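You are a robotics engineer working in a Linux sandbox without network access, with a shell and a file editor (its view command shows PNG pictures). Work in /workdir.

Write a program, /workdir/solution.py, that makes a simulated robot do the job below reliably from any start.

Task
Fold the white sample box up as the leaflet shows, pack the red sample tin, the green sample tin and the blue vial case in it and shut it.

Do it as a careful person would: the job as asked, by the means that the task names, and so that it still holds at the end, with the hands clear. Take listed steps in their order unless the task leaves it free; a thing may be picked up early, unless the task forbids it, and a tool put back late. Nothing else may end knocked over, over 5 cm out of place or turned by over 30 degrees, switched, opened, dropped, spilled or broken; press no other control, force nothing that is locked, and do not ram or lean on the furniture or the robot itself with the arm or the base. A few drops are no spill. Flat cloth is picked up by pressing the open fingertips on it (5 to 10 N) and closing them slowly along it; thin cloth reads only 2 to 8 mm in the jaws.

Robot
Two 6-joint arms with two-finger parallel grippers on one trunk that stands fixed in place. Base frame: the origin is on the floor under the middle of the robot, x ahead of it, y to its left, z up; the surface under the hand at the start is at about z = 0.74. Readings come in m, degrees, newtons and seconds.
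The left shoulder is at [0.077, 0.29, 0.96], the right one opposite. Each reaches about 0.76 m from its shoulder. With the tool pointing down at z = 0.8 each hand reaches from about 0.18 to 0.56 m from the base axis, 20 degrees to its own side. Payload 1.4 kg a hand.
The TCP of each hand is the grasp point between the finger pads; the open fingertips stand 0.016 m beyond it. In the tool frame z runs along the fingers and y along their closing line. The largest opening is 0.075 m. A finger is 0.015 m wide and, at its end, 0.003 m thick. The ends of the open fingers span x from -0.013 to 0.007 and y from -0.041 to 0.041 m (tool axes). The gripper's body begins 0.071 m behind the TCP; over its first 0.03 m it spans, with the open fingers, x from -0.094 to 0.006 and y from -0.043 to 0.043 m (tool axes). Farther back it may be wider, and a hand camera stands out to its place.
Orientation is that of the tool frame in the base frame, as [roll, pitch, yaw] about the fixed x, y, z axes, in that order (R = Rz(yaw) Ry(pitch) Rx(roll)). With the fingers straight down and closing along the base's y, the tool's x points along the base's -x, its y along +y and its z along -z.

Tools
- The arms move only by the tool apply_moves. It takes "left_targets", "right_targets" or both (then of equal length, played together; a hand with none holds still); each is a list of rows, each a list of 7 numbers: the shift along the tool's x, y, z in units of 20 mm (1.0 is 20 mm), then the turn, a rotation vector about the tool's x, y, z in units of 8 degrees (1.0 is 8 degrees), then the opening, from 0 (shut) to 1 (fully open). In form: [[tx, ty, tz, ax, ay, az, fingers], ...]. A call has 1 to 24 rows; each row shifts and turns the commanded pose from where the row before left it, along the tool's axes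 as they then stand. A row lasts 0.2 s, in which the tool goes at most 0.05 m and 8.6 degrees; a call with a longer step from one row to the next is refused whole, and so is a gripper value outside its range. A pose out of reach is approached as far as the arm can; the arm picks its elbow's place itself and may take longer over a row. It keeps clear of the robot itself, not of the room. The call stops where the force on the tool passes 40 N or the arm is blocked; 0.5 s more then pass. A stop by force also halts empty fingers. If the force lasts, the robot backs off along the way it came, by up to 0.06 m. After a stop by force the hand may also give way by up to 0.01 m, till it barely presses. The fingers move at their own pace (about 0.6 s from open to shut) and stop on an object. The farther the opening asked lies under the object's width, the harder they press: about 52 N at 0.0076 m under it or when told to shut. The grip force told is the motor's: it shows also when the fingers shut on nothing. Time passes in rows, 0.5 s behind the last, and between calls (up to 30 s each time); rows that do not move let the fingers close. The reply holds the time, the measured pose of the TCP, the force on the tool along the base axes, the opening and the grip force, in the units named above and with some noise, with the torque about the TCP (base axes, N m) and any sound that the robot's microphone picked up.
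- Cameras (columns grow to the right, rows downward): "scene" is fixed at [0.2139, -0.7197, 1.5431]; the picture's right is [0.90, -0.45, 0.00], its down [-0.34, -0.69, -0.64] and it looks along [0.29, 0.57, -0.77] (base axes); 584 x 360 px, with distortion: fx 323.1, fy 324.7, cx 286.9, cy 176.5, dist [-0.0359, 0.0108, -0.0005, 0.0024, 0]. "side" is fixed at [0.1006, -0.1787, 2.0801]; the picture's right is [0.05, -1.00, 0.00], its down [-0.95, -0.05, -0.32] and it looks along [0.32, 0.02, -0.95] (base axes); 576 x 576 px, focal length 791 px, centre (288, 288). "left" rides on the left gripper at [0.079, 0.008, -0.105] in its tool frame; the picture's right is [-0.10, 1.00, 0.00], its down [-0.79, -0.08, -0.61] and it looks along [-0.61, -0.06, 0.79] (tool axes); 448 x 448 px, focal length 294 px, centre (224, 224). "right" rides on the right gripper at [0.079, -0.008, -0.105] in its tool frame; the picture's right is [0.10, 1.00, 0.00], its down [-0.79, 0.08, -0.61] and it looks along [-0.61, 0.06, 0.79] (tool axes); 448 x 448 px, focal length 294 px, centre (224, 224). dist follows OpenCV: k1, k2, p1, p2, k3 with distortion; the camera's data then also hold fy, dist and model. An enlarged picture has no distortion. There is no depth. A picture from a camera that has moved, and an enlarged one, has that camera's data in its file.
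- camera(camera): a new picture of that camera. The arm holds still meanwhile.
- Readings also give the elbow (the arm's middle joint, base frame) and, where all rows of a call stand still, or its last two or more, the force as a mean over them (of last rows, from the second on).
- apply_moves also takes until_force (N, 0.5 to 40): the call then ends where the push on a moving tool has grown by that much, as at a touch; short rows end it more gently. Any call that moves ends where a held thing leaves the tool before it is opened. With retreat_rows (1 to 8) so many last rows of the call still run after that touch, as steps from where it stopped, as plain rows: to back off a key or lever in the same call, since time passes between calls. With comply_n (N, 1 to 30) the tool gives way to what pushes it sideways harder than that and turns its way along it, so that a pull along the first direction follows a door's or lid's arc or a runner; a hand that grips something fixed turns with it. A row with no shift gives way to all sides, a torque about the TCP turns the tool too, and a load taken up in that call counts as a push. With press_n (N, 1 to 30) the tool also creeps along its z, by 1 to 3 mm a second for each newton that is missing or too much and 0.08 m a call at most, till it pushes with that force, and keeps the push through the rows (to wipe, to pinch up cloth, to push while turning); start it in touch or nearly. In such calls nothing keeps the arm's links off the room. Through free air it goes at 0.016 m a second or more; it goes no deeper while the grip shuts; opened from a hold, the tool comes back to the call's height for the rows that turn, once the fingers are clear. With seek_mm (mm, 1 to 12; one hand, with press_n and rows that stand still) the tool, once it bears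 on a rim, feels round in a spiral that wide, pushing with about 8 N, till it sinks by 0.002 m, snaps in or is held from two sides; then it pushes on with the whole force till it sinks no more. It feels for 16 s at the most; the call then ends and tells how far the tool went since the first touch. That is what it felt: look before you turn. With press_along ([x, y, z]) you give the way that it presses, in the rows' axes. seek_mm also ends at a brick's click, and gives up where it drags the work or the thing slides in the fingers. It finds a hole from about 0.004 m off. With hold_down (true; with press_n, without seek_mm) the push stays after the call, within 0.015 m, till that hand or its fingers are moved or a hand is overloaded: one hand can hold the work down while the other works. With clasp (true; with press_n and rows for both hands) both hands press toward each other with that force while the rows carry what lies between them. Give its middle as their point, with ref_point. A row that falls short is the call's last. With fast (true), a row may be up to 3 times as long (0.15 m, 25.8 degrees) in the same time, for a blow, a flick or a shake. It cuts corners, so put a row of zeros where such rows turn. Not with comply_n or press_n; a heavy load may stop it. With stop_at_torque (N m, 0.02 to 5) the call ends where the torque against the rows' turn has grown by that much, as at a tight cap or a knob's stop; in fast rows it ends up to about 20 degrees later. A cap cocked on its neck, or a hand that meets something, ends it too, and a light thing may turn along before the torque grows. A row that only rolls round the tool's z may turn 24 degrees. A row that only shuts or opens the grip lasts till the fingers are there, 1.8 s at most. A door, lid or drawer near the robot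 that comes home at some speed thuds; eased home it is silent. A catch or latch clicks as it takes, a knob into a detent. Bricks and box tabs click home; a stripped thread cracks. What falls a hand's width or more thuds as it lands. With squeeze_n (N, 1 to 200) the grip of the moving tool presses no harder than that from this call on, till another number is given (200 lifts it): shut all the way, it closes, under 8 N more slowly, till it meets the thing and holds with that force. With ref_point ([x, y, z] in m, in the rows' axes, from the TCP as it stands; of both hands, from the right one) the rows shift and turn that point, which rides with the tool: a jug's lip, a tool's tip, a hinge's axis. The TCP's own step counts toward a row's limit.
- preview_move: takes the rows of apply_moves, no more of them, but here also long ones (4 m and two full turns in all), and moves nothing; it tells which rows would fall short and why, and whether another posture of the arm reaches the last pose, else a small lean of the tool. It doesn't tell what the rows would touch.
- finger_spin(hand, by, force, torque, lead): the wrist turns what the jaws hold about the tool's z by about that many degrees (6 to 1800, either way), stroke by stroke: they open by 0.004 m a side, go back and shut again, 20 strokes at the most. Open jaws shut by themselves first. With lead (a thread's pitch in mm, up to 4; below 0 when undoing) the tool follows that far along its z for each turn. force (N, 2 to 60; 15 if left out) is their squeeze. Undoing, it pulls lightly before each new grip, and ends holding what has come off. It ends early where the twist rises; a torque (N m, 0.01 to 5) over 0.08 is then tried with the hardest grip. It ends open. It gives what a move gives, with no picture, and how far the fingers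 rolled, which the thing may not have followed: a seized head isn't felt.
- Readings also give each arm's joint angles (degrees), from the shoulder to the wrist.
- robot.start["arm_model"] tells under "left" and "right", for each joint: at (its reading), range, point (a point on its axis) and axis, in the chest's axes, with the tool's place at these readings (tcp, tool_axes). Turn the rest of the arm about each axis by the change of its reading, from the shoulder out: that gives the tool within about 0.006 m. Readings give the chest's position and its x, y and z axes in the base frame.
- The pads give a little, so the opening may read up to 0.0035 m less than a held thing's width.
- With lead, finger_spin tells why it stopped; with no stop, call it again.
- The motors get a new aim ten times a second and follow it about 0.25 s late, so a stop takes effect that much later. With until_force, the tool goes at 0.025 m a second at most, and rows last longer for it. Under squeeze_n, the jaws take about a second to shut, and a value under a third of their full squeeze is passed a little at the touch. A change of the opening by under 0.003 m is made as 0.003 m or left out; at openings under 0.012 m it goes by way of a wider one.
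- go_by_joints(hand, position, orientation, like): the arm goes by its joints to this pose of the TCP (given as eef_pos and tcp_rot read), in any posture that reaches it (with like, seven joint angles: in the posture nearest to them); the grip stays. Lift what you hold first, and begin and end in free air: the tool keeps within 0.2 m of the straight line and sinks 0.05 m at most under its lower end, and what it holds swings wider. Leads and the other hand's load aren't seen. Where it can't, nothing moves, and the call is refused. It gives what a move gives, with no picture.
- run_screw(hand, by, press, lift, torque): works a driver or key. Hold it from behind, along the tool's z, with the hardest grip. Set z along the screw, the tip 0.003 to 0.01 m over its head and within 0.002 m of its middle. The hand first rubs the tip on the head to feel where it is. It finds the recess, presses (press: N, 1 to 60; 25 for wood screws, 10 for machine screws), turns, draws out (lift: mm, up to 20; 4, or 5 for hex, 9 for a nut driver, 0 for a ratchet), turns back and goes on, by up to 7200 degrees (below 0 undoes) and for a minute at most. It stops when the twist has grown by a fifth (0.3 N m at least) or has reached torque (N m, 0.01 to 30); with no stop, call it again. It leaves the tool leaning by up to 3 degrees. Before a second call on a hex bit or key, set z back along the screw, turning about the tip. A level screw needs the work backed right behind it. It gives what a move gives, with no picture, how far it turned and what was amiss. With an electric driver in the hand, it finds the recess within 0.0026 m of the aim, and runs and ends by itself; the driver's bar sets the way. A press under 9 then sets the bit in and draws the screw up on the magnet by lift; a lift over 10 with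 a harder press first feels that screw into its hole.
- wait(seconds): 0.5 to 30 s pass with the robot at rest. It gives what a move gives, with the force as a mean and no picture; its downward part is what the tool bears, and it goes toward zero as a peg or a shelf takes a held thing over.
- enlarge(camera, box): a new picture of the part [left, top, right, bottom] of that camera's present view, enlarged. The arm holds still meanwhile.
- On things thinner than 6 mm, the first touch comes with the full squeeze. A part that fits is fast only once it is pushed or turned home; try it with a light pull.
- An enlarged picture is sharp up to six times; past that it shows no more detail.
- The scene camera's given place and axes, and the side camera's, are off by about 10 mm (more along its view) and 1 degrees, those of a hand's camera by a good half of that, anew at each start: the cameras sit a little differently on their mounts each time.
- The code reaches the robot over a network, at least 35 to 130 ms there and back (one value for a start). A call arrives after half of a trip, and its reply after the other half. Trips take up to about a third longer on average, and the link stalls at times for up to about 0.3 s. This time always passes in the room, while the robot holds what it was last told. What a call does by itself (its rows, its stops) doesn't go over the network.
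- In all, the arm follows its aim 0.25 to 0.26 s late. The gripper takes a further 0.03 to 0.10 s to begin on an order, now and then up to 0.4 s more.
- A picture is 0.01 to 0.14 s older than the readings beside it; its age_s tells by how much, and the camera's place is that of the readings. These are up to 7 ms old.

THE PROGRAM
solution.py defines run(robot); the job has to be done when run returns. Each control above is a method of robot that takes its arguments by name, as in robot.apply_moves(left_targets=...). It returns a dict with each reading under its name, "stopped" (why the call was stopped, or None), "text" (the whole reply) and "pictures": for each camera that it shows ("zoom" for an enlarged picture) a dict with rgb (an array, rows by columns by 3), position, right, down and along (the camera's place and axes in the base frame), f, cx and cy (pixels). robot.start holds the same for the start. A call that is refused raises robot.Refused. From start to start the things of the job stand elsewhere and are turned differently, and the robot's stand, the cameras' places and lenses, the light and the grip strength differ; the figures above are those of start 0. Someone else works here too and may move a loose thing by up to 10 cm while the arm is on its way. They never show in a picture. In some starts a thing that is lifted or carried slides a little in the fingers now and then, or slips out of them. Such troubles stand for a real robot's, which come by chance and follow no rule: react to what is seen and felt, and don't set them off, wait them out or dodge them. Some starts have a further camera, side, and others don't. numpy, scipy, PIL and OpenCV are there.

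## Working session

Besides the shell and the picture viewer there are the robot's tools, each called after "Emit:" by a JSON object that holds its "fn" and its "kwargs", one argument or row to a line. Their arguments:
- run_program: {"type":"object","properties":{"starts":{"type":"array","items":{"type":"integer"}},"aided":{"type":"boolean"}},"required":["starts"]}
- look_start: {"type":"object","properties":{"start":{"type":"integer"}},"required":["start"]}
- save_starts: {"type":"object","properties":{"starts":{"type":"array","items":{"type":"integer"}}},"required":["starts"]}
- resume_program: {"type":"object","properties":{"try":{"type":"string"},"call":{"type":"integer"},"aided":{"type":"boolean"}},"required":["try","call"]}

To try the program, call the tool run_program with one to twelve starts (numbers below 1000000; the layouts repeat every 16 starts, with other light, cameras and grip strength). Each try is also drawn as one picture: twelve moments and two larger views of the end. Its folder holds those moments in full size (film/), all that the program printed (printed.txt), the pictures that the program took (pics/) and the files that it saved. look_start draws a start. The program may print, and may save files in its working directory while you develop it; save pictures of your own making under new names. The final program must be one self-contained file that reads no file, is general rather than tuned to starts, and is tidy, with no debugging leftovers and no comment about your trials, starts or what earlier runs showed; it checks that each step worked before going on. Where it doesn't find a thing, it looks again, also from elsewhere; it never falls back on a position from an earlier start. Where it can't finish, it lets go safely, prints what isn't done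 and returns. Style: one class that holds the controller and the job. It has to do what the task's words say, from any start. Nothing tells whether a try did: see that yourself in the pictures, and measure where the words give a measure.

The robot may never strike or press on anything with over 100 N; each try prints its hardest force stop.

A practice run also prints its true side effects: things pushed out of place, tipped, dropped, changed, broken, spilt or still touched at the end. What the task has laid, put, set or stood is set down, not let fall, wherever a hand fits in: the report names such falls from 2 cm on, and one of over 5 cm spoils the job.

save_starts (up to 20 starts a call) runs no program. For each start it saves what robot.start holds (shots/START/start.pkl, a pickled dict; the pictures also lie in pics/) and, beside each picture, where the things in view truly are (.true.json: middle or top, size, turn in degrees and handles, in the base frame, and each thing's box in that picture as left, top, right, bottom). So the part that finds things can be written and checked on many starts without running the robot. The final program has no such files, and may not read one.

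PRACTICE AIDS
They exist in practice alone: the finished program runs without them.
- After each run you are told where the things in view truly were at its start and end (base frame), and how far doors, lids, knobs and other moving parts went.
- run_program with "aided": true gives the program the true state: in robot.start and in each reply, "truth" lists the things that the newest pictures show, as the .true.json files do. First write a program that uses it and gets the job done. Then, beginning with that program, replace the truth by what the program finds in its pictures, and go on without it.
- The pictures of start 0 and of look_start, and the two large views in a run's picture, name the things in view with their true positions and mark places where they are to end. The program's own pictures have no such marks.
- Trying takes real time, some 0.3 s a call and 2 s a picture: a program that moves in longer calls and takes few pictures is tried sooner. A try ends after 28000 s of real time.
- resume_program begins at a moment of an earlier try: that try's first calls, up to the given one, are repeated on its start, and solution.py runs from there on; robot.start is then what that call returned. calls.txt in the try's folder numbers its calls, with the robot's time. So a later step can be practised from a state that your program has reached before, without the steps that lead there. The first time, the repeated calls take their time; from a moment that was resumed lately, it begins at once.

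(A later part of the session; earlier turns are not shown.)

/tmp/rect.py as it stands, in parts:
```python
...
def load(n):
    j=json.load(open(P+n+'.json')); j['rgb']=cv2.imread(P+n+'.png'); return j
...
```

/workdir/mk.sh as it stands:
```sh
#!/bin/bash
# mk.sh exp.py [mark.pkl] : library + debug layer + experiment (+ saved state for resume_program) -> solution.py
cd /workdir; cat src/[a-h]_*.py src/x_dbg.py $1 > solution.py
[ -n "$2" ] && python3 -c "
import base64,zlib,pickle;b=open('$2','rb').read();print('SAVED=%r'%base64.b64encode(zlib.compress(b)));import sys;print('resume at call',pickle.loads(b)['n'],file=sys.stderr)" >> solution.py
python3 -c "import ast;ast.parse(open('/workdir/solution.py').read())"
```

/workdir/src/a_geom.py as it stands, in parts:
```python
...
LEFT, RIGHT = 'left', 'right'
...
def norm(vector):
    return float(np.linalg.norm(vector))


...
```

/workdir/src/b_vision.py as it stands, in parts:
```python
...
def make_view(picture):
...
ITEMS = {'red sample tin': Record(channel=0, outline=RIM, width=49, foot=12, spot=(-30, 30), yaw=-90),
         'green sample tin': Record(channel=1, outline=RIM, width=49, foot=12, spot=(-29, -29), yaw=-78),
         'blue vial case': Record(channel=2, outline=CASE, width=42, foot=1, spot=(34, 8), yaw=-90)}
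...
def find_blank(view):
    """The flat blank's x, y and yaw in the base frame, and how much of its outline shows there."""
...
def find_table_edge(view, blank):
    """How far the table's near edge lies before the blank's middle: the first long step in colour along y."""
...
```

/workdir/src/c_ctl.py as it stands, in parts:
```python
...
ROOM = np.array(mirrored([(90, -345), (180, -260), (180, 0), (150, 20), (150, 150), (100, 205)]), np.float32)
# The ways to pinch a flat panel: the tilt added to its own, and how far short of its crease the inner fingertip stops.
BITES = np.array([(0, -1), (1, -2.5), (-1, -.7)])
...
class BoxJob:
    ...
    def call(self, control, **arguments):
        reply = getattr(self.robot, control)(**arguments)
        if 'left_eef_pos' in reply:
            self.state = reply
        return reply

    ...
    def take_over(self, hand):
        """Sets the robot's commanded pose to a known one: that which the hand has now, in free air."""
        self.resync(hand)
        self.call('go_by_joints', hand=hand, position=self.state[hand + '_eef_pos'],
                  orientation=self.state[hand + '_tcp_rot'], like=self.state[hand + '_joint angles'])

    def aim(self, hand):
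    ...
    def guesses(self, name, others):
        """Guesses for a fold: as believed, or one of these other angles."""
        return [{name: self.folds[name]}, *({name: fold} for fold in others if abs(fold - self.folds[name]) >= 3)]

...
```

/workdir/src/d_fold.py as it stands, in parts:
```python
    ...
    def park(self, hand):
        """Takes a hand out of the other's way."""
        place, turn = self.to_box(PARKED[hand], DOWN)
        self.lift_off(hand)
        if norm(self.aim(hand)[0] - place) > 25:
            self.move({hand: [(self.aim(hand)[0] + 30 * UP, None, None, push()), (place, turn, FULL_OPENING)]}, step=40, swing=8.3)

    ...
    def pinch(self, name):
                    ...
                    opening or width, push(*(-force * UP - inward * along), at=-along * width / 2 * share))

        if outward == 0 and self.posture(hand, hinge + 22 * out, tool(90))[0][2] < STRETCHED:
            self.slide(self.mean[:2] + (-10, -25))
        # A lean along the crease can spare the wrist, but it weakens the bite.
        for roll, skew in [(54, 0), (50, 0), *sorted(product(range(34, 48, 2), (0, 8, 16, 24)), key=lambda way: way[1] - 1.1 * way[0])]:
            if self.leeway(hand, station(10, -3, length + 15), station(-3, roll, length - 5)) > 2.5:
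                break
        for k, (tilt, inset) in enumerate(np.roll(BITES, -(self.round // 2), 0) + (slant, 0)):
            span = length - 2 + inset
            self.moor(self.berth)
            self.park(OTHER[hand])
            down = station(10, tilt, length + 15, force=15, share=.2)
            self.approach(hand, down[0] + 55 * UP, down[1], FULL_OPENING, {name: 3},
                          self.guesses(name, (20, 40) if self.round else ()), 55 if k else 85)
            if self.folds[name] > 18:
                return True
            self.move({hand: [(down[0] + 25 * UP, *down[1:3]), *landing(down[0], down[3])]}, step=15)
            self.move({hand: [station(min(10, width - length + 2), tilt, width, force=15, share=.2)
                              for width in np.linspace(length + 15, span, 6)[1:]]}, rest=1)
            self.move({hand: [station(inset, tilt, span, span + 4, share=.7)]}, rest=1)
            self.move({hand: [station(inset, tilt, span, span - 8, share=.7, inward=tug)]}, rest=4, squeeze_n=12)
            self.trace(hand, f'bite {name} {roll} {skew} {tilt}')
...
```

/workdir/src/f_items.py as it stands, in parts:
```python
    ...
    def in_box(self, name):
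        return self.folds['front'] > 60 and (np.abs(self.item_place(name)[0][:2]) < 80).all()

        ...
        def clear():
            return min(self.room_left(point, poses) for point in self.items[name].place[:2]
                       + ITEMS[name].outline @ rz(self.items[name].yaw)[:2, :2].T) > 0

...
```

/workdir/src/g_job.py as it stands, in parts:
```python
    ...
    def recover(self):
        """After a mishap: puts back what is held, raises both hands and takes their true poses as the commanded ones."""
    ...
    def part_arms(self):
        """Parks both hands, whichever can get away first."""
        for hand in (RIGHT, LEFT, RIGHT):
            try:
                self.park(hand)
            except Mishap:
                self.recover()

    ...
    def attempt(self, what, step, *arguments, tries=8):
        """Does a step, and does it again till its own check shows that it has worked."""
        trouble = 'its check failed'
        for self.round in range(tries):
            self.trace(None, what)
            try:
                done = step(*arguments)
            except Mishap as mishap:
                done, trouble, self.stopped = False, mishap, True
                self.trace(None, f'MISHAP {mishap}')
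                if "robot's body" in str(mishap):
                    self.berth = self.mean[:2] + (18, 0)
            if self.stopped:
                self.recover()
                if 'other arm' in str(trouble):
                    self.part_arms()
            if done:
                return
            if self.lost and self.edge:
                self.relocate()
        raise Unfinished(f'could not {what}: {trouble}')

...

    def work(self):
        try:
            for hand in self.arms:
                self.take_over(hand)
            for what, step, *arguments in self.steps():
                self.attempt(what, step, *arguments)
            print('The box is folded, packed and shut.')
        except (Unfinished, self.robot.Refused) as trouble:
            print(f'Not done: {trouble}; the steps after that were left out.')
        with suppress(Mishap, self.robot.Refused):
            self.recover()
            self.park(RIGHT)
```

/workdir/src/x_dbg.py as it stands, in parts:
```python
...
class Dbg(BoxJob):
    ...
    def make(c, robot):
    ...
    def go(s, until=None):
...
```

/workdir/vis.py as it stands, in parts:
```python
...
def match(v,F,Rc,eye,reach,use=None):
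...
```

```bash
cd /workdir && cat src/f_items.py
```

```text
    # ------------------------------------------------------------ the items

    def note_items(self, view, turn, eye):
        """Notes where the items lie that a picture shows; turn and eye are its camera's in the base frame."""
        seen = {}
        for name in ITEMS:
            found = find_item(view, name, turn, eye - self.mean[2] * UP)
            if found and 200 < found.place[0] < 750 and -450 < found.place[1] < 430:
                seen[name] = found
                old = self.items.get(name)
                if old is None or found.misfit < 3 or norm(found.place - old.place) > 60:
                    self.items[name] = found
        self.trace(LEFT, seen)
        return seen

    def see_items(self):
        view, q = self.snap(LEFT)
        return self.note_items(view, *self.camera_pose(LEFT, q))

    def seek(self, names):
        """Looks for items from one place after another, and lastly with the fixed cameras."""
        for name in names:
            self.items.pop(name, None)
        for vantage in VANTAGES:
            self.travel(LEFT, *self.to_box(vantage, tool(0, 10)), FULL_OPENING)
            self.see_items()
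            if all(name in self.items and self.items[name].misfit < 3 for name in names):
                return True
        for view in self.fixed_views():
            if any(name not in self.items for name in names):
                self.note_items(view, view.turn, view.eye)
        return all(name in self.items for name in names)

    def item_place(self, name):
        """Where an item lies in the box's frame, and its outline there."""
        found = self.items[name]
        place, turn = self.to_box(vec(*found.place[:2], self.mean[2]), rz(found.yaw))
        return place, place[:2] + ITEMS[name].outline @ turn[:2, :2].T

    def in_box(self, name):
        return self.folds['front'] > 60 and (np.abs(self.item_place(name)[0][:2]) < 80).all()

    def packed(self, name):
        """Whether an item lies flat on the box's floor, clear of where the wings and the flap come down."""
        outline, found = self.item_place(name)[1], self.items[name]
        return (np.abs(outline + (0, 2)) < (72, 64)).all() and found.misfit < 3 and found.place[2] < 11

    def clearance(self, name, points):
        """How far points in the box's frame stay from the other items."""
        outlines = [self.item_place(other)[1].astype(np.float32) for other in self.items if other != name]
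        return min((-cv2.pointPolygonTest(outline, tuple(map(float, point[:2])), True) for outline in outlines for point in points),
                   default=99)

    def grasp_for(self, name):
        """The best place, turn and opening for taking an item from straight above; None if it is too far for that."""
        item, place, best = ITEMS[name], self.item_place(name)[0], (-np.inf, None)
        if item.outline is RIM:
            yaws = np.arange(-90, 91, 15)
        else:
            yaws = (self.items[name].yaw - self.mean[3]) % 180 + vec(0, -180)
        for yaw in yaws:
            for opening in (FULL_OPENING, item.width + 12):
                fingers = np.array([place + rz(yaw) @ vec(x, side * (opening / 2 + y), 0)
                                    for side in (1, -1) for x in (-7, 20) for y in (0, 9)])
                room = self.clearance(name, fingers)
                if self.in_box(name):
                    room = min(room, (vec(85, 75) - 10 - np.abs(fingers[:, :2])).min())
                merit = min(room, 8) + opening / 30 - abs(yaw + self.mean[3]) / 60
                if merit > best[0] and self.leeway(LEFT, (place, tool(yaw)), (place + 70 * UP, tool(yaw))) > 3:
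                    best = merit, (place + (1 + CARD * self.in_box(name)) * UP, tool(yaw), opening)
        return best[1]

    def touch_for(self, name):
        """The place, turn and opening for setting the fingertips on the top of an item, however far it lies."""
        place, way = self.item_place(name)[0] + ITEM_HEIGHT * UP, self.items[name].place[:2] - SHOULDER
        toward = np.degrees(np.arctan2(way[1], way[0])) - self.mean[3]
        turns = [tool(toward + 75, lean, toward) for lean in range(10, 61, 5)]
        return place, next((turn for turn in turns if self.leeway(LEFT, (place, turn), (place + 65 * UP, turn)) > 5), turns[-1]), 0

    def hover(self, name):
        """Brings the open hand over an item and looks, till the item lies where it was believed to."""
        for _ in range(5):
            if name not in self.items and not self.seek([name]):
                break
            before = self.items[name]
            place, turn, _ = self.grasp_for(name) or self.touch_for(name)
            self.travel(LEFT, place + 65 * UP, turn, FULL_OPENING)
            found = self.see_items().get(name)
            if found is None:
                del self.items[name]
                continue
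            self.items[name] = found
            turned = 0 if ITEMS[name].outline is RIM else abs((found.yaw - before.yaw + 90) % 180 - 90)
            if norm((found.place - before.place)[:2]) < (22 if found.misfit < 3 else 6) and turned < 25:
                return
        raise Mishap(f'the {name} is not found')

    def waiting_spot(self, name, poses, sliding=False):
        """A spot (base frame) within reach that is clear of the other items and of the box at these poses."""
        start, (radius, reach) = self.items[name].place[:2], (25, 460) if ITEMS[name].outline is RIM else (40, 420)

        def merit(spot):
            way = np.linspace(start, spot, 12)[1:] if sliding else spot[None]
            room = self.clearance(name, self.to_box(flat(way, TABLE), DOWN)[0]) - radius
            cost = norm(spot - start) / 60 if sliding else spot[0] / 60 - spot[1] / 30
            return 3 * min(room - 22, 0) + 3 * min(self.room_left(spot, poses) - radius, 0) - cost

        return max((vec(x, y) for x in np.arange(max(self.edge + 14 + radius, 280), 600, 8) for y in range(WAITING_ROW, 120, -15)
                    if norm(vec(x, y) - SHOULDER) < reach), key=merit)

    def room_left(self, point, poses):
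        """How far a point (base frame) stays from the room that the box takes up at these poses."""
        room = ROOM if self.folds['front'] < 60 else np.minimum(ROOM, np.float32((180, 130)))
        return min(-cv2.pointPolygonTest(room, tuple(map(float, (point - pose[:2]) @ rz(pose[2])[:2, :2])), True) for pose in poses)

    def draw_near(self, name, poses):
        """Slides an item that is too far to be grasped to a waiting spot, under the shut fingertips."""
        place, turn, _ = self.touch_for(name)
        spot = self.waiting_spot(name, poses, sliding=True)
        goal = self.to_box(vec(*spot, self.mean[2] + ITEM_HEIGHT), DOWN)[0]
        along = (goal - place) / norm(goal - place)
        force = 10 * min(510 / norm(self.items[name].place[:2] - SHOULDER), 1) ** 2     # the farther out, the softer the arm
        self.move({LEFT: [(place + 40 * UP, turn, 0), place + 20 * UP, *landing(place, push(z=-force))]}, step=12)
        self.trace(LEFT, 'on item')
        if self.tip(LEFT)[0][2] > 7:
            self.move({LEFT: [(None, None, None, push(*(.4 * force * along[:2]), -force)), goal]}, step=14, rest=1)
            self.trace(LEFT, 'drawn')
            reached = self.tip(LEFT)[0]
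            self.move({LEFT: [(vec(*reached[:2], ITEM_HEIGHT), None, None, push(z=-4))]})
            self.items[name].place = self.to_base(reached, DOWN)[0] * (1, 1, 0)
        self.lift_off(LEFT)

    def pick(self, name):
        """Takes the item under the open hand and lifts it just clear of the others."""
        place, turn, opening = self.grasp_for(name)
        self.move({LEFT: [(place + 45 * UP, turn, opening), place + 25 * UP, *landing(place, push(z=-3))]}, step=12, rest=1)
        self.clench(LEFT, 0, 40)
        self.trace(LEFT, 'picked')
        if not self.has(name):
            self.move({LEFT: [(None, None, opening), (), ()]}, squeeze_n=200)
            self.lift_off(LEFT)
            return False
        self.held, self.taken_from = name, (place, turn)
        self.move({LEFT: [(None, None, None, push()), place + 28 * UP]}, step=12)
        return True

    def has(self, name):
        return abs(self.width(LEFT) - ITEMS[name].width + 1) < 6 and self.grip(LEFT) > 10

    def set_down(self, place, turn):
        """Lowers the held item till it stands, lets go of it and raises the hand; False if it has slipped out."""
        name, kept = self.held, self.has(self.held)
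        if kept:
            self.move({LEFT: [(place + 26 * UP, turn), place + 16 * UP, *landing(place, push(z=-3))]}, step=10, rest=1)
            self.trace(LEFT, 'set down')
            kept = self.has(name)
        self.held = None
        place, turn = self.aim(LEFT)[:2]
        self.move({LEFT: [(None, None, ITEMS[name].width + 9, push()), (), (), place + 14 * UP, place + 32 * UP,
                          (vec(*place[:2], 72), None)]}, step=14, squeeze_n=200)
        self.move({LEFT: [(None, None, FULL_OPENING)]}, rest=2)
        self.items[name].place = self.to_base(place, turn)[0] * (1, 1, 0)
        if name not in self.see_items():
            del self.items[name]
        return kept

    def clear_away(self, name, poses):
        """Sees to it that an item lies out of the way of the box at these poses."""
        def clear():
            return min(self.room_left(point, poses) for point in self.items[name].place[:2]
                       + ITEMS[name].outline @ rz(self.items[name].yaw)[:2, :2].T) > 0

        if name in self.items and clear():
            return True
        self.hover(name)
        if clear():
            return True
        if self.grasp_for(name) is None:
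            self.draw_near(name, poses)
            self.hover(name)
        elif self.pick(name):
            goal, turn = self.to_box(vec(*self.waiting_spot(name, poses), self.mean[2] + 1), DOWN)
            self.move({LEFT: [(goal + 28 * UP, turn)]}, rest=1)
            self.set_down(goal, turn)
        return name in self.items and clear()

    def pack(self, name):
        """Sets an item down on its spot in the box."""
        item = ITEMS[name]
        self.hover(name)
        if self.packed(name) and norm(self.item_place(name)[0][:2] - item.spot) < 12:
            return True
        if self.grasp_for(name) is None:
            self.draw_near(name, [self.mean[[0, 1, 3]]])
            self.hover(name)
        if self.grasp_for(name) is None or not self.pick(name):
            return False
        start, spot = self.aim(LEFT)[0], vec(*item.spot, CARD + 1)
        turn, halfway = tool(item.yaw), tool((item.yaw + rotvec(self.aim(LEFT)[1] @ DOWN)[2]) / 2)
        before = vec(spot[0], 145, 28) if start[1] > 145 else start
        self.move({LEFT: [(before, halfway), vec(*before[:2], 61), (vec(*spot[:2], 61), turn)]}, rest=2)
        if self.has(name):
            fit, arm = self.look(LEFT), self.arms[LEFT]
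            if not fit.good:    # more of the box shows from over its front wall
                self.loosen_box(10, 3)
                fit = self.approach(LEFT, vec(0, 60, 85), turn, 0)
                self.move({LEFT: [vec(*spot[:2], 61)]}, rest=1)
            found = find_item(fit.view, name, DOWN @ arm.mount.turn, DOWN @ (arm.eye - TIP))
            self.trace(LEFT, {name: found})
            if found and found.misfit < 3:
                spot = spot - turn @ DOWN @ vec(np.clip(found.place[0], -15, 15), 0, 0)
            self.move({LEFT: [vec(*spot[:2], 58)]})
        kept = self.set_down(spot, turn)
        self.loosen_box(4, 1.5)
        return kept and name in self.items and self.packed(name)
```

```bash
cd /workdir && cat src/a_geom.py
```

```text
"""Folds the sample box, packs the two tins and the vial case in it and shuts it.

All work is planned in the box's frame, in millimetres and degrees: X across the box (away from
the robot), Y toward the front wall, Z up from the table. The arms' readings are several degrees
off, so each hand is calibrated on the way by fitting a model of the box to its camera's pictures.
"""
import re
from contextlib import suppress
from functools import partial
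from itertools import product
from types import SimpleNamespace as Record

import cv2
import numpy as np
from scipy.ndimage import map_coordinates
from scipy.optimize import least_squares
from scipy.spatial.transform import Rotation

LEFT, RIGHT = 'left', 'right'
OTHER = {LEFT: RIGHT, RIGHT: LEFT}


def vec(*values):
    return np.array(values, float)


def rot(vector):
    """Matrix of a rotation vector in degrees."""
    return cv2.Rodrigues(np.radians(np.array(vector, float)))[0]


def rotvec(matrix):
    """Rotation vector of a matrix, in degrees."""
    return np.degrees(Rotation.from_matrix(matrix).as_rotvec())


def rx(angle):
    return rot((angle, 0, 0))


def ry(angle):
    return rot((0, angle, 0))


def rz(angle):
    return rot((0, 0, angle))


def sin(angle):
    return np.sin(np.radians(angle))


def cos(angle):
    return np.cos(np.radians(angle))


def norm(vector):
    return float(np.linalg.norm(vector))


# ---------------------------------------------------------------- the arms

JOINTS = [0, 1, 3, 4, 5, 6]                     # the third of the seven readings is no joint
USUAL_TORQUES = vec(0, 10.5, 4.8, .3, 0, 0)     # of the arm's weight, N m
DEAD_BAND = vec(.33, 1.3, .75, .62, .65, .65)   # lag of each joint by friction, degrees
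LOADED_BAND = vec(0, .1, 0, 0, 0, 0)            # and what each further N m adds to it
STIFFNESS = np.radians(vec(80, 80, 80, 10, 10, 10))  # of each joint's servo, N m a degree
TIP = vec(0, 0, 16)                             # the fingers' end, from the TCP
FULL_OPENING = 75.
DOWN = np.diag([-1., 1, -1])
UP = vec(0, 0, 1)


def tool(yaw=0, lean=0, toward=0):
    """Tool turned by yaw about the vertical, its fingers leant to point toward an azimuth."""
    return rz(toward) @ ry(-lean) @ rz(yaw - toward) @ DOWN


def push(x=0, y=0, z=0, at=(0, 0, 0)):
    """The load (N and N m) of a force that the hand exerts at an offset from the fingers' end."""
    return np.r_[x, y, z, np.cross(at, (x, y, z)) / 1000]


def landing(place, load):
    """Stations that bring the fingers down gently on a place and then build up a load."""
    return [*(place + height * UP for height in (14, 10, 7, 5, 3, 1.5, 0)),
            *((None, None, None, load * part) for part in (.04, .08, .13, .2, .35, 1))]


def make_chain(model, chest):
    axes = np.array(model['axis'])[JOINTS]
    return Record(at=np.array(model['at'])[JOINTS], range=np.array(model['range'])[JOINTS].T,
                  points=(np.array(model['point'])[JOINTS] + chest) * 1000,
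                  axes=axes / np.linalg.norm(axes, axis=1)[:, None],
                  tcp=(np.array(model['tcp']) + chest) * 1000,
                  turn=Rotation.from_matrix(np.array(model['tool_axes']).T).as_matrix())


def forward(chain, q):
    """TCP, tool axes, Jacobian (mm and degrees per degree) and the joints' places."""
    turn, shift, points, axes = np.eye(3), np.zeros(3), np.zeros((6, 3)), np.zeros((6, 3))
    for i, angle in enumerate(q - chain.at):
        points[i], axes[i] = turn @ chain.points[i] + shift, turn @ chain.axes[i]
        turn = turn @ rot(chain.axes[i] * angle)
        shift = points[i] - turn @ chain.points[i]
    tcp = turn @ chain.tcp + shift
    return tcp, turn @ chain.turn, np.vstack([np.radians(np.cross(axes, tcp - points)).T, axes.T]), points


def inverse(chain, tcp, turn, q, slack=0):
    """Joint angles near q for a pose, and by how many millimetres they miss it."""
    weight = vec(1, 1, 1, 3, 3, 3)
    for _ in range(40):
        place, axes, jacobian, _ = forward(chain, q)
        error = np.r_[tcp - place, rotvec(turn @ axes.T)] * weight
        if np.abs(error).max() < .01:
            break
        jacobian = jacobian * weight[:, None]
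        step = np.linalg.solve(jacobian.T @ jacobian + .02 * np.eye(6), jacobian.T @ error)
        q = np.clip(q + step * min(1, 10 / np.abs(step).max()), chain.range[0] - slack, chain.range[1] + slack)
    return q, norm(error)


def gravity_torques(chain, q):
    """Rough weight torque on each joint (N m); the joints' flex and play follow it."""
    tcp, turn, jacobian, points = forward(chain, q)
    masses = [(1, 1.3, points[1:3].mean(0)), (2, 1., points[2:4].mean(0)), (3, .45, points[3:5].mean(0)),
              (4, .4, points[5]), (5, .6, tcp + turn @ vec(-40, 0, -90))]
    return np.array([sum(np.cross(place - points[j], vec(0, 0, -.00981 * mass)) @ jacobian[3:, j]
                         for link, mass, place in masses if link >= j) for j in range(6)])


# ---------------------------------------------------------------- the box

CARD = 3.


def set_angle(peak):
    """The angle that a crease keeps after it was held at peak for some seconds."""
    return max(.62 * peak - 6, min(peak, 6))


def mirrored(half):
    return half + [(-x, y) for x, y in half[::-1]]


def make_panels():
    """Each panel of the flat blank: parent, hinge point, hinge axis, outline, the outline's creases."""
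    panels = {
        'base': (None, (0, 0), (1, 0), mirrored([(86.5, -81.6), (86.5, 81.6)]), (0, 1, 2, 3)),
        'front': ('base', (0, 81.6), (1, 0), mirrored([(86.4, 81.6), (87.9, 86.5), (87.9, 130.6)]), (0, 2, 4, 5)),
        'top': ('front', (0, 130.6), (1, 0), mirrored([(83.5, 130.6), (83.5, 137.5)]), (1, 3)),
        'inner': ('top', (0, 137.5), (1, 0), mirrored([(83.5, 137.5), (80.6, 183.9), (65.1, 183.9), (63.1, 186.9),
                                                       (32.2, 186.9), (30, 183.9)]), (2, 4, 6, 8, 11)),
        'back': ('base', (0, -81.6), (-1, 0), mirrored([(86.3, -130.6), (86.3, -81.6)]), (1, 3)),
        'lid': ('back', (0, -130.6), (-1, 0), mirrored([(82.3, -283.2), (82.3, -130.6)]), (0, 1, 2, 3)),
        'flap': ('lid', (0, -283.2), (-1, 0), mirrored([(65, -323.3), (76.9, -283.2)]), (1,))}
    pairs = {
        'side': ('base', (86.5, 0), (0, -1), [(86.5, -78.2), (135.8, -78.2), (135.8, 78.2), (86.5, 78.2)], (0, 2, 3)),
        'front ear': ('side', (0, 78.2), (1, 0),
                      [(90, 78.2), (133.7, 78.2), (133.7, 117.8), (123.5, 137.8), (90, 137.8)], (0,)),
        'back ear': ('side', (0, -78.2), (-1, 0),
                     [(90, -78.2), (90, -134.3), (123.4, -134.3), (133.7, -114.5), (133.7, -78.2)], (4,)),
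        'wing': ('lid', (82.3, 0), (0, -1), [(82.3, -137.4), (82.3, -276.4), (122.9, -260.2), (122.9, -182),
                                             (114.7, -165.4), (106.6, -152.9), (97.3, -143.2), (89.6, -138.4)], (0,))}
    for name, (parent, hinge, axis, outline, creases) in pairs.items():
        for sign, which in ((1, 'far '), (-1, 'near ')):
            panels[which + name] = (which + parent if parent == 'side' else parent, (sign * hinge[0], hinge[1]),
                                    (axis[0], sign * axis[1]), [(sign * x, y) for x, y in outline], creases)
    return panels


PANELS = make_panels()
NAMES = list(PANELS)
SLOTS = [[(s * 29.6, 72.5), (s * 65.8, 72.5), (s * 65.8, 77), (s * 29.6, 77)] for s in (1, -1)]
HULLS = {name: cv2.convexHull(np.array(panel[3], np.float32))[:, 0].astype(float) for name, panel in PANELS.items()}


# The panels that are lifted from the table: where on the crease, which way they lie from it and how far, and the
# slant of the hand that brings one fingertip down to the table while the other stands on the card.
CREASES = {'far side': ((86.5, -45), 0, 49.3, -2), 'near side': ((-86.5, -35), 180, 49.3, -3.5),
           'far wing': ((82.3, -222), 0, 40.6, -2.3), 'near wing': ((-82.3, -222), 180, 40.6, -3.5),
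           'inner': ((-10, 137.5), 90, 46.4, -2), 'flap': ((0, -283.2), -90, 40.1, -2)}


def panel_frames(folds):
    """For each panel the turn and shift that take its flat coordinates to the box's."""
    frames = {'base': (np.eye(3), np.zeros(3))}
    for name in NAMES[1:]:
        parent, hinge, axis = PANELS[name][:3]
        turn, shift = frames[parent]
        hinge, fold = vec(*hinge, CARD / 2), rot(vec(*axis, 0) * folds.get(name, 0))
        frames[name] = turn @ fold, shift + turn @ (hinge - fold @ hinge)
    return frames


def winding(outline):
    edges = np.roll(outline, -1, 0) - outline
    return edges, np.sign(np.sum(outline[:, 0] * edges[:, 1] - outline[:, 1] * edges[:, 0]))


def make_samples(gap=4.):
    """Points on the edges: panel, x, y, tangent, normal into the card, and the panel whose fold makes it an edge."""
    corners = {('top', 1): 'inner', ('top', 3): 'top', ('lid', 0): 'far wing', ('lid', 2): 'near wing', ('lid', 3): 'flap'}
    samples = []
    for k, name in enumerate(NAMES):
        loops = [(*PANELS[name][3:], 1)] + [(slot, (), -1) for slot in SLOTS if name == 'base']
        for outline, creases, sense in loops:
            outline = np.array(outline, float)
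            edges, sign = winding(outline)
            for i, edge in enumerate(edges):
                count, along, fold = max(1, round(norm(edge) / gap)), edge / norm(edge), corners.get((name, i))
                inward = along[::-1] * (-1, 1) * sign * sense
                first = outline[i] - inward * CARD / 2 * bool(fold)
                samples += [(k, *(first + edge * (j + .5) / count), *along, *inward, NAMES.index(fold or 'base'))
                            for j in range(count) if fold or i not in creases]
    return np.array(samples)


SAMPLES = make_samples()


def inside(hull, points):
    edges, sign = winding(hull)
    offsets = points[:, None] - hull
    return (sign * (edges[:, 0] * offsets[..., 1] - edges[:, 1] * offsets[..., 0]) > 0).all(1)
```

```bash
cd /workdir && cat src/b_vision.py
```

```text
# ---------------------------------------------------------------- pictures

def make_view(picture):
    rgb = np.asarray(picture['rgb'])
    gray = cv2.GaussianBlur(rgb.astype(np.float32).mean(2), (0, 0), .7)
    white = np.percentile(gray, 96)
    dark = cv2.morphologyEx((gray < .33 * white).astype(np.uint8), cv2.MORPH_OPEN, np.ones((9, 9), np.uint8))
    return Record(rgb=rgb, gray=gray, white=white, dark=cv2.dilate(dark, np.ones((7, 7), np.uint8)),
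                  size=vec(*gray.shape[::-1]), eye=np.array(picture['position']) * 1000,
                  turn=Rotation.from_matrix(np.array([picture[k] for k in ('right', 'down', 'along')]).T).as_matrix(),
                  focal=vec(picture['f'], picture.get('fy', picture['f'])),
                  centre=vec(picture['cx'], picture['cy']) - .5, dist=picture.get('dist'))


def project(view, points):
    """Pixels of points that are given in the camera's frame."""
    flat = points[..., :2] / np.maximum(points[..., 2:], 1)
    if view.dist is not None:
        k1, k2, p1, p2, k3 = view.dist
        x, y = flat[..., 0], flat[..., 1]
        r = np.minimum(x * x + y * y, 2)
        scale = 1 + r * (k1 + r * (k2 + r * k3))
        flat = np.stack([x * scale + 2 * p1 * x * y + p2 * (r + 2 * x * x),
                         y * scale + p1 * (r + 2 * y * y) + 2 * p2 * x * y], -1)
    return flat * view.focal + view.centre


def sample(image, pixels, order=1):
    return map_coordinates(image, [pixels[..., 1], pixels[..., 0]], order=order, mode='nearest')


def find_tip(view, mount, opening, side):
    """An open fingertip and the way in which the hand's camera sees it, in the tool's frame; None unless it stands out."""
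    tip = vec(4.5, side * (opening / 2 + 2), 15)
    pixel, beside = project(view, (vec(tip, tip + (0, 20, 0)) - mount.eye) @ mount.turn)
    across = (beside - pixel) / norm(beside - pixel)
    down, grid = vec(-across[1], across[0]), np.arange(-45, 45, .25)
    patch = sample(view.rgb.astype(np.float32).mean(2), pixel + grid[None, :, None] * across + grid[:, None, None] * down, 3)
    dark = np.percentile(patch[-80:], 8)
    for light in np.percentile(patch[:200], (50, 25, 8)):   # what lies behind the tip may be the darker part of the patch
        count, labels, stats, _ = cv2.connectedComponentsWithStats((patch < (dark + light) / 2).astype(np.uint8))
        fingers = [i for i in range(1, count) if 0 < stats[i, 1] < len(grid) - 56 and stats[i, 1] + stats[i, 3] == len(grid)]
        if not fingers or light < 1.8 * dark:
            continue
        finger = max(fingers, key=lambda i: stats[i, 4])
        top = stats[finger, 1]
        widths = np.array([np.ptp(np.flatnonzero(labels[top + row] == finger)) + 1 for row in (12, 32, 56)]) / 4
        if ((5.5, 8.5, 12.5) < widths).all() and (widths < (10.5, 16.5, 24.5)).all():
            column = np.nonzero(labels[top:top + 4] == finger)[1].mean()
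            ray = mount.turn @ np.r_[(pixel + (grid[0] + column / 4) * across + grid[top] * down - view.centre) / view.focal, 1]
            return tip, ray / norm(ray)
    return None


def find_eye(sightings, mount):
    """The hand camera's true place in the tool's frame, where the rays to both fingertips meet."""
    planes = [(tip, np.eye(3) - np.outer(ray, ray)) for tip, ray in sightings]
    eye = np.linalg.solve(sum(plane for _, plane in planes), sum(plane @ tip for tip, plane in planes))
    return eye if norm(planes[0][1] @ (eye - planes[0][0])) < .9 and norm(eye - mount.eye) < 24 else None


def edge_points(frames, eye, index, face=None):
    """Edge samples on the card's face that looks at the eye: points, tangents, inward normals, face, face normals."""
    samples = SAMPLES[index]
    panel = samples[:, 0].astype(int)
    turns, shifts = (np.array([frames[name][i] for name in NAMES])[panel] for i in (0, 1))
    points, tangents, inward = (turns[..., 0] * samples[:, i, None] + turns[..., 1] * samples[:, i + 1, None]
                                for i in (1, 3, 5))
    normals = turns[..., 2]
    points = points + shifts + CARD / 2 * normals
    if face is None:
        face = np.sign(((eye - points) * normals).sum(1))
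    return points + CARD / 2 * face[:, None] * normals, tangents, inward, face, normals


def hidden(frames, eye, points, owner):
    covered = np.zeros(len(points), bool)
    for k, name in enumerate(NAMES):
        turn, shift = frames[name]
        origin, local = (eye - shift) @ turn - (0, 0, CARD / 2), (points - shift) @ turn - (0, 0, CARD / 2)
        behind = np.flatnonzero((local[:, 2] * origin[2] < 0) & (owner != k))
        local = local[behind]
        crossing = local + (origin - local) * (local[:, 2] / (local[:, 2] - origin[2]))[:, None]
        covered[behind[inside(HULLS[name], crossing[:, :2])]] = True
    return covered


def match_edges(view, folds, turn, eye, reach):
    """Finds the picture's edge beside each edge sample that a camera (turn, eye in the box's frame) should see."""
    frames = panel_frames(folds)
    index = np.flatnonzero(np.array([folds.get(name, 90) > 55 for name in NAMES])[SAMPLES[:, 7].astype(int)])
    points, tangents, inward, face, normals = edge_points(frames, eye, index)
    local, rays = (points - eye) @ turn, eye - points
    pixels = project(view, local)
    shown = ((local[:, 2] > 30) & (pixels > 3).all(1) & (pixels < view.size - 4).all(1)
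             & (np.abs((rays * normals).sum(1)) > .12 * np.linalg.norm(rays, axis=1)))
    shown &= (SAMPLES[index, 7] == 0) | (face < 0)
    shown[shown] = ~hidden(frames, eye, points[shown], SAMPLES[index[shown], 0])
    raised = np.abs(normals[shown, 2:]) < .8     # such a panel may be in the shade, and darker than what lies behind it
    least = np.where(raised | (points[shown, 2:] > 40), .28, .45)
    index, tangents, inward, face, pixels, local = (a[shown] for a in (index, tangents, inward, face, pixels, local))
    along = project(view, local + tangents @ turn) - pixels
    along /= np.linalg.norm(along, axis=1)[:, None] + 1e-9
    outward = along[:, ::-1] * (1, -1)
    outward *= -np.sign(((project(view, local + inward @ turn) - pixels) * outward).sum(1))[:, None]
    steps = np.arange(-reach - 3, reach + 3.1)
    line = pixels[:, None] + steps[:, None] * outward[:, None]
    profile = sum(sample(view.gray, line + side * along[:, None]) for side in (-1.5, 0, 1.5)) / 3 / view.white
    fall = profile[:, :-2] - profile[:, 2:]
    fall = np.maximum(fall, -.5 * fall * raised)
    middle, line, steps = fall[:, 2:-2], line[:, 3:-3], steps[3:-3]
    peaks = ((middle >= fall[:, 1:-3]) & (middle > fall[:, 3:-1]) & (middle > .05) & (profile[:, :-6] > least)
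             & (sample(view.dark, line, 0) == 0) & (line > 2).all(2) & (line < view.size - 3).all(2))
    score = np.where(peaks, np.minimum(middle, .15) * np.exp(-.7 * (steps / reach) ** 2), 0)
    rows, best = np.arange(len(index)), score.argmax(1)
    before, peak, after = (fall[rows, best + i] for i in (1, 2, 3))
    offset = steps[best] + np.clip(.5 * (before - after) / np.minimum(before - 2 * peak + after, -1e-6), -.5, .5)
    hit = score[rows, best] > 0
    return Record(index=index[hit], face=face[hit], normal=outward[hit], pixels=(pixels + offset[:, None] * outward)[hit],
                  shown=index[(sample(view.dark, pixels, 0) == 0) & (profile[:, reach] > .33)], expected=pixels)


def fit_edges(view, model, reaches, x):
    """Fits model(x) = (folds, camera turn, eye) to a picture; x has a standard normal prior."""
    size = len(x)
    for reach in reaches:
        folds, turn, eye = model(x)
        found = match_edges(view, folds, turn, eye, reach)

        def misfit(at):
            folds, turn, eye = model(at)
            points = edge_points(panel_frames(folds), eye, found.index, found.face)[0]
            return ((project(view, (points - eye) @ turn) - found.pixels) * found.normal).sum(1)

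        error, step = misfit(x), np.zeros(size)
        jacobian = np.array([(misfit(x + nudge * 1e-3) - error) * 1e3 for nudge in np.eye(size)]).T
        for scale in np.geomspace(reach, max(reach / 5, .7), 6):
            weight = 1 / (1 + ((error + jacobian @ step) / scale) ** 2) ** 2 / max(1.5, reach / 2) ** 2
            information = jacobian.T @ (jacobian * weight[:, None]) + np.eye(size)
            step = -np.linalg.solve(information, jacobian.T @ (weight * error) + x)
        x = x + step
    fitting = found.index[np.abs(error + jacobian @ step) < 1.2]
    missing = np.setdiff1d(found.shown, fitting)
    return Record(x=x, cov=np.linalg.inv(information), fitting=fitting, missing=missing, found=found, folds=model(x)[0],
                  score=len(fitting) - .25 * len(missing) - 1.5 * x @ x)


def support(fit, name):
    """How many of a panel's edge samples a fit found in the picture, and how many it missed."""
    return tuple(int((SAMPLES[index, 0] == NAMES.index(name)).sum()) for index in (fit.fitting, fit.missing))


def own_shape(view, eye, turn, opening):
    """Where a hand's camera (eye and turn in the tool's frame) sees its own fingers and their rail, generously."""
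    finger = [(6, -3, 20), (6, 6, 20), (-12, -3, 16), (6, 29, -45), (6, 29, -70), (6, -3, -70), (-70, -3, -62)]
    parts = [[(x, side * (opening / 2 + out), z) for x, out, z in finger] for side in (1, -1)]
    mask = np.zeros(view.gray.shape, np.uint8)
    for part in (*parts, list(product((6,), (-150, 150), (-56, -115)))):
        cv2.fillConvexPoly(mask, cv2.convexHull(project(view, (np.array(part) - eye) @ turn).astype(np.int32)), 1)
    return mask


# ---------------------------------------------------------------- the bench and the items

TABLE = 740.
CELL = 4.
BENCH_X, BENCH_Y = np.arange(100, 800, CELL), np.arange(-780, 440, CELL)
RIM = np.array([(24.5 * cos(angle), 24.5 * sin(angle)) for angle in range(0, 360, 15)])
CASE = np.array(mirrored([(36, -21), (37.5, -19.5), (37.5, 19.5), (36, 21)]))
# Each item's colour channel, outline, width in the jaws and lowest coloured height; then its spot in the box,
# and the hand's yaw there, which keeps the gripper's body clear of the lid's wings.
ITEMS = {'red sample tin': Record(channel=0, outline=RIM, width=49, foot=12, spot=(-30, 30), yaw=-90),
         'green sample tin': Record(channel=1, outline=RIM, width=49, foot=12, spot=(-29, -29), yaw=-78),
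         'blue vial case': Record(channel=2, outline=CASE, width=42, foot=1, spot=(34, 8), yaw=-90)}
ITEM_HEIGHT = 21.


def flat(points, height=0.):
    return np.c_[points, np.full(len(points), height)]


def plan_view(view):
    """The picture's colours laid out on the table's plane (rows along x, columns along y), and where it shows that."""
    points = np.stack([*np.meshgrid(BENCH_X, BENCH_Y, indexing='ij'), np.full((len(BENCH_X), len(BENCH_Y)), TABLE)], -1)
    local = (points - view.eye) @ view.turn
    pixels = project(view, local)
    shown = (local[..., 2] > 50) & (pixels > 0).all(2) & (pixels < view.size - 1).all(2)
    return cv2.remap(cv2.GaussianBlur(view.rgb.astype(np.float32), (0, 0), .7), pixels.astype(np.float32), None, 1), shown


def find_blank(view):
    """The flat blank's x, y and yaw in the base frame, and how much of its outline shows there."""
    colours, shown = plan_view(view)
    shade = np.log(colours.mean(2) + 8)
    slopes = np.dstack([cv2.Sobel(shade, -1, 0, 1, ksize=5), cv2.Sobel(shade, -1, 1, 0, ksize=5)]) / 48
    slopes *= (cv2.erode(shown.astype(np.uint8), np.ones((7, 7))) / np.hypot(np.linalg.norm(slopes, axis=2), .12))[..., None]
    points = SAMPLES[SAMPLES[:, 7] == 0]
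    outer = ~np.any([inside(hull, points[:, 1:3] - 8 * points[:, 5:7]) for hull in HULLS.values()], 0)
    best, half = (0, None), 88
    padded = cv2.copyMakeBorder(slopes.astype(np.float32), half, half, half, half, cv2.BORDER_CONSTANT)
    for yaw in np.arange(-60, 60.1, 1.5):
        turn, pattern = rz(yaw)[:2, :2], np.zeros((2 * half + 1, 2 * half + 1, 2), np.float32)
        np.add.at(pattern, tuple(np.round(points[outer, 1:3] @ turn.T / CELL + half).astype(int).T), points[outer, 5:7] @ turn.T)
        _, score, _, (column, row) = cv2.minMaxLoc(cv2.matchTemplate(padded, pattern, cv2.TM_CCORR) / outer.sum())
        best = max(best, (score, (BENCH_X[row], BENCH_Y[column], yaw)), key=lambda entry: entry[0])
    return best


def find_table_edge(view, blank):
    """How far the table's near edge lies before the blank's middle: the first long step in colour along y."""
    colours, shown = plan_view(view)
    shade = np.log(colours + 8)
    offsets = np.stack(np.meshgrid(BENCH_X[1:-1] - blank[0], BENCH_Y - blank[1], indexing='ij'), -1)
    across, along = np.moveaxis(offsets @ rz(blank[2])[:2, :2], 2, 0)
    usable = shown[2:] & shown[:-2] & (offsets[..., 0] < -60) & ((np.abs(across) > 150) | (np.abs(along + 70) > 270))
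    steps, rows = usable & (np.abs(shade[2:] - shade[:-2]).mean(2) > .12), np.arange(len(usable))[:, None]
    lines = [np.clip(rows + np.round(tilt * offsets[..., 1] / CELL).astype(int), 0, rows[-1]) for tilt in np.linspace(-.04, .04, 9)]
    shares = np.max([np.take_along_axis(steps, line, 0).sum(1) for line in lines], 0) / np.maximum(usable.sum(1), 150)
    return blank[0] - BENCH_X[np.flatnonzero(shares >= .55 * shares.max())[-1]]


def find_item(view, name, turn, eye):
    """An item's place, yaw and misfit (mm) in a frame whose z = 0 it lies on; turn and eye are the camera's there."""
    item, colours = ITEMS[name], cv2.GaussianBlur(view.rgb.astype(np.float32), (0, 0), .8)
    own = colours[..., item.channel]
    mask = ((own - np.delete(colours, item.channel, 2).max(2)) / (own + 25) > .17).astype(np.uint8)
    corners = np.vstack([flat(item.outline, item.foot), flat(item.outline, ITEM_HEIGHT)])
    ways, best = RIM / 24.5, None

    def outline(x):
        return project(view, (corners @ rz(x[3]).T + x[:3] - eye) @ turn)

    for contour in cv2.findContours(cv2.morphologyEx(mask, cv2.MORPH_OPEN, np.ones((2, 2)), anchor=(0, 0)) & mask,
                                    cv2.RETR_EXTERNAL, cv2.CHAIN_APPROX_NONE)[0]:
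        hull = cv2.convexHull(contour)[:, 0].astype(np.float32)
        ray = turn @ np.r_[((hull.min(0) + hull.max(0)) / 2 - view.centre) / view.focal, 1]
        depth = (ITEM_HEIGHT * .75 - eye[2]) / min(ray[2], -1e-3)
        start, scale = np.r_[(eye + ray * depth)[:2], 0, 0], depth / view.focal[0]
        share = cv2.contourArea(hull) / max(cv2.contourArea(cv2.convexHull(outline(start).astype(np.float32))), 1)
        if not (.3 < share < 2.5 and depth < 1800 and len(contour) > 14):
            continue
        reach = (hull @ ways.T).max(0) + .3
        for yaw in (0,) if item.outline is RIM else (0, 60, 120):
            fit = least_squares(lambda x: np.r_[((outline(x) @ ways.T).max(0) - reach) * scale, x[2] / 2.5, (x[3] - yaw) / 100],
                                start + (0, 0, 0, yaw), max_nfev=25)
            misfit = norm(fit.fun) / np.sqrt(len(ways))
            if best is None or misfit < best.misfit:
                best = Record(place=fit.x[:3] if misfit < 3 else start[:3], yaw=fit.x[3], misfit=misfit)
    return best
```

```bash
cd /workdir && ls shots | tr '\n' ' '; ls *.py | tr '\n' ' '; cat > chk_scene.py <<'EOF'
import pickle, glob, json, numpy as np
src = ''.join(open(f).read() for f in sorted(glob.glob('src/[a-b]_*.py')))
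exec(src)
for d in sorted(glob.glob('shots/*'), key=lambda s: int(s.split('/')[1])):
    st = pickle.load(open(d + '/start.pkl', 'rb'))
    tj = json.load(open(glob.glob(d + '/pics/*scene.true.json')[0]))
    things = tj if isinstance(tj, list) else tj.get('things', tj)
    b = [t for t in things if t['name'] == 'white sample box'][0]
    T = np.array([b['centre'][0] * 1000, b['centre'][1] * 1000, b['yaw'] % 360 - 180])
    out = []
    for c in ('side', 'scene'):
        if c not in st['pictures']: out.append('none'); continue
        v = make_view(st['pictures'][c]); s, p = find_blank(v)
        out.append(f'{c} {s:.2f} {np.round(np.array(p) - T).astype(int)} edge {T[0] - find_table_edge(v, p):.0f}')
    print(d[6:], *out, sep=' | ')
EOF
python3 chk_scene.py
```

```text
0 1 10 1000 101 11 118 12 123455 13 135 14 15 16 2 2001 3 30002 33 4 400003 5 50 500012 6 67 7 77773 8 84 9 999998 bites.py dev.py dry.py ed.py gerr.py kin.py lib0.py lib1.py mont.py off.py pst.py reg.py regc.py rl.py solution.py stops.py t1.py vis.py 0 | side 0.71 [ 5  7 -1] edge 319 | scene 0.92 [13 11  0] edge 319
1 | side 0.86 [3 8 0] edge 281 | scene 0.91 [-33   4   2] edge 281
2 | side 0.79 [-8  7 -1] edge 312 | scene 0.74 [32 23  0] edge 316
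3 | side 0.88 [-2  7  0] edge 274 | scene 0.87 [-22  -9   0] edge 266
4 | side 0.83 [ 2 -1  0] edge 262 | scene 0.92 [22 -1  0] edge 262
5 | side 0.86 [ 0  3 -1] edge 272 | scene 0.89 [ -4 -13   0] edge 268
6 | side 0.80 [ 3 11 -2] edge 217 | scene 0.84 [11 19 -2] edge 217
7 | side 0.93 [-3 -3  0] edge 323 | scene 0.68 [-19  57  -2] edge 315
8 | side 0.71 [9 9 0] edge 311 | scene 0.93 [13  5  0] edge 311
9 | side 0.80 [  7 -20   0] edge 221 | scene 0.69 [  3 -32   2] edge 233
10 | side 0.82 [-4  3  0] edge 300 | scene 0.94 [ 0 -9  2] edge 340
11 | side 0.73 [-12   2   0] edge 268 | scene 0.87 [12 -2  0] edge 272
12 | side 0.90 [-3 -3  2] edge 215 | scene 0.91 [5 5 0] edge 219
13 | side 0.83 [ -5 -10   0] edge 221 | scene 0.82 [-29  10  -2] edge 213
14 | side 0.93 [-5 17  0] edge 277 | scene 0.92 [-25  17   0] edge 273
15 | side 0.75 [15  5  0] edge 229 | scene 0.91 [-5 13  1] edge 217
16 | side 0.92 [ 5 -1  0] edge 315 | scene 0.90 [-11  19   0] edge 435
33 | side 0.84 [-5  8  0] edge 281 | scene 0.92 [-9  4  0] edge 269
50 | side 0.81 [12 23  0] edge 312 | scene 0.87 [-8  7 -1] edge 404
67 | side 0.81 [14  3 -1] edge 270 | scene 0.89 [ 2 11  0] edge 262
84 | side 0.89 [ 2 -1  0] edge 270 | scene 0.77 [42 47 -2] edge 258
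101 | side 0.82 [ 4 -1 -1] edge 268 | scene 0.89 [ -8 -21   0] edge 264
118 | side 0.77 [-5 -1 -2] edge 217 | scene 0.84 [11 -1 -2] edge 213
135 | side 0.94 [ 1 -3 -2] edge 327 | scene 0.85 [13  9  2] edge 327
1000 | side 0.75 [13 -7  1] edge 319 | scene 0.82 [-3 13  0] edge 311
2001 | side 0.85 [-5 -4  0] edge 277 | scene 0.93 [11  8  0] edge 273
30002 | side 0.78 [-8 -9  0] edge 328 | scene 0.84 [-20  -1  -1] edge 320
77773 | side 0.84 [-13 -14  -2] edge 213 | scene 0.73 [ 31 -18   2] edge 209
123455 | side 0.77 [-5 -3  1] edge 225 | scene 0.93 [ 3 -7  0] edge 225
400003 | side 0.69 [-14  -5   0] edge 270 | scene 0.93 [-14  -1  -1] edge 262
500012 | side 0.72 [5 1 0] edge 223 | scene 0.92 [-3  5  0] edge 215
999998 | side 0.64 [ 7 -7  0] edge 269 | scene 0.90 [3 9 0] edge 257
```

```bash
cd /workdir && cat > jumps.py <<'EOF'
import re, sys, glob, numpy as np
for run in sys.argv[1:]:
    for f in sorted(glob.glob(f'runs/{run}_start*/dbg.txt')):
        last, T, out = '', {}, []
        for l in open(f):
            if l.startswith('=='): last = ' '.join(l.split()[3:9])
            m = re.match(r'(\d+) look (\w) (\w+) (\d+) - (\d+) dp \[([^\]]*)\]', l)
            if m:
                dp = np.array(m[6].split(), float)
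                if np.linalg.norm(dp[:2]) > 35 or m[3] == 'BAD': out.append(f'{m[1]} {m[3]} dp{dp.round()} ({last[:28]})')
            if ' items ' in l:
                for n, t in re.findall(r'(\w) \[[^\]]*\] y\S+ m\S+ T\[([^\]]*)\]', l):
                    t = np.array(t.split(), float)
                    if n in T and np.linalg.norm(t[:2] - T[n][:2]) > 15 and not re.search({'r': 'red', 'g': 'green', 'b': 'blue'}[n], last): out.append(f'{l.split()[0]} item {n} jumped {(t-T[n])[:2].round()} ({last[:28]})')
                    T[n] = t
        if out: print(f.split('/')[1], *out, sep=' ; ')
EOF
python3 jumps.py 076 079 084 087 | cut -c1-420; grep -l -i "refused" runs/0[6-8]*/printed.txt | head
```

```text
079_start101 ; 71 ok dp[ 72. -10.  -0.] (draw the blank near | d) ; 409 BAD dp[-0. -0. -0.] (raise the lid back=16 fbe=92) ; 423 BAD dp[-0. -0. -0.] (raise the lid fbe=92 fw=94 f) ; 437 BAD dp[-0. -0. -0.] (raise the lid fbe=92 fw=94 f) ; 451 BAD dp[-0. -0. -0.] (raise the lid fw=94 flap=68 ) ; 465 BAD dp[-0. -0. -0.] (raise the lid fbe=92 fw=94 f)
079_start107 ; 340 item g jumped [72. 69.] (pack the red sample tin back)
079_start109 ; 384 item g jumped [82. 32.] (pack the red sample tin back)
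079_start110 ; 375 item b jumped [ -51. -130.] (MISHAP a move was cut short)
084_start124 ; 481 item b jumped [-71. -87.] (MISHAP a move was cut short)
087_start121 ; 56 ok dp[ -1. -90.  -0.] (slide the blank to the left)
087_start133 ; 41 item r jumped [-33.  72.] (MISHAP a move was cut short) ; 93 ok dp[-23. -91.  -0.] (slide the blank to the left)
```

```bash
cd /workdir && mkdir -p old/v087 && cp src/*.py old/v087/ && python3 - <<'EOF'
import re
def sub(f, a, b):
    s = open(f).read(); assert s.count(a) == 1, (f, a, s.count(a)); open(f, 'w').write(s.replace(a, b))
sub('src/c_ctl.py', """# The ways to pinch a flat panel: the tilt added to its own, and how far short of its crease the inner fingertip stops.""",
 """# The ways to pinch a flat panel: the tilt added to its slant, and how far inside the crease the inner fingertip ends.""")
sub('src/c_ctl.py', """        self.call('go_by_joints', hand=hand, position=self.state[hand + '_eef_pos'],
                  orientation=self.state[hand + '_tcp_rot'], like=self.state[hand + '_joint angles'])
""", """        with suppress(self.robot.Refused):
            self.call('go_by_joints', hand=hand, position=self.state[hand + '_eef_pos'],
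                      orientation=self.state[hand + '_tcp_rot'], like=self.state[hand + '_joint angles'])
""")
sub('src/d_fold.py', """        for k, (tilt, inset) in enumerate(np.roll(BITES, -(self.round // 2), 0) + (slant, 0)):
""", """        for (tilt, inset), height in zip(np.roll(BITES, -(self.round // 2), 0) + (slant, 0), (85, 55, 55)):
""")
sub('src/d_fold.py', "self.guesses(name, (20, 40) if self.round else ()), 55 if k else 85)", "self.guesses(name, (20, 40) if self.round else ()), height)")
sub('src/g_job.py', """            except Mishap as mishap:
                done, trouble, self.stopped = False, mishap, True""", """            except (Mishap, self.robot.Refused) as mishap:
                done, trouble, self.stopped = False, mishap, True""")
sub('src/g_job.py', """    def work(self):
        try:""", """    def undone(self):
        \"\"\"What is left of the job while the lid is not shut.\"\"\"
        if self.folds['back'] < 30:
            yield 'folding the box up'
        yield from (f'packing the {name}' for name in ITEMS if name not in self.items or not self.in_box(name))
        yield 'shutting the lid'

    def work(self):
        \"\"\"Does the job; whatever ends it, the hands let go and move clear.\"\"\"
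        try:""")
sub('src/g_job.py', """        except (Unfinished, self.robot.Refused) as trouble:
            print(f'Not done: {trouble}; the steps after that were left out.')
""", """        except Exception as trouble:
            print(f'Stopped: {trouble}. Not done: {", ".join(self.undone())}.')
""")
sub('src/g_job.py', """        with suppress(Mishap, self.robot.Refused):
            self.recover()
            self.park(RIGHT)""", """        with suppress(self.robot.Refused):
            self.recover()
            self.part_arms()""")
EOF
sed -n '/def part_arms/,/def relocate/p' src/g_job.py; sed -n '/def undone/,$p' src/g_job.py; grep -n "def park" -A8 src/d_fold.py
```

```text
    def part_arms(self):
        """Parks both hands, whichever can get away first."""
        for hand in (RIGHT, LEFT, RIGHT):
            try:
                self.park(hand)
            except Mishap:
                self.recover()

    def relocate(self):
    def undone(self):
        """What is left of the job while the lid is not shut."""
        if self.folds['back'] < 30:
            yield 'folding the box up'
        yield from (f'packing the {name}' for name in ITEMS if name not in self.items or not self.in_box(name))
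        yield 'shutting the lid'

    def work(self):
        """Does the job; whatever ends it, the hands let go and move clear."""
        try:
            for hand in self.arms:
                self.take_over(hand)
            for what, step, *arguments in self.steps():
                self.attempt(what, step, *arguments)
            print('The box is folded, packed and shut.')
        except Exception as trouble:
            print(f'Stopped: {trouble}. Not done: {", ".join(self.undone())}.')
        with suppress(self.robot.Refused):
            self.recover()
            self.part_arms()
23:    def park(self, hand):
24-        """Takes a hand out of the other's way."""
25-        place, turn = self.to_box(PARKED[hand], DOWN)
26-        self.lift_off(hand)
27-        if norm(self.aim(hand)[0] - place) > 25:
28-            self.move({hand: [(self.aim(hand)[0] + 30 * UP, None, None, push()), (place, turn, FULL_OPENING)]}, step=40, swing=8.3)
29-
30-    def slide(self, goal):
31-        """Slides the box toward goal (x, y in the base frame) under the right hand's open fingertips, which slip a little."""
```

```bash
cd /workdir && cat > exp/noside.py <<'EOF'

def run(robot):
    s = Dbg.make(robot); s.cameras = [c for c in s.cameras if c != 'side']; s.go()
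EOF
./mk.sh exp/noside.py
```

```text
(no output)
```

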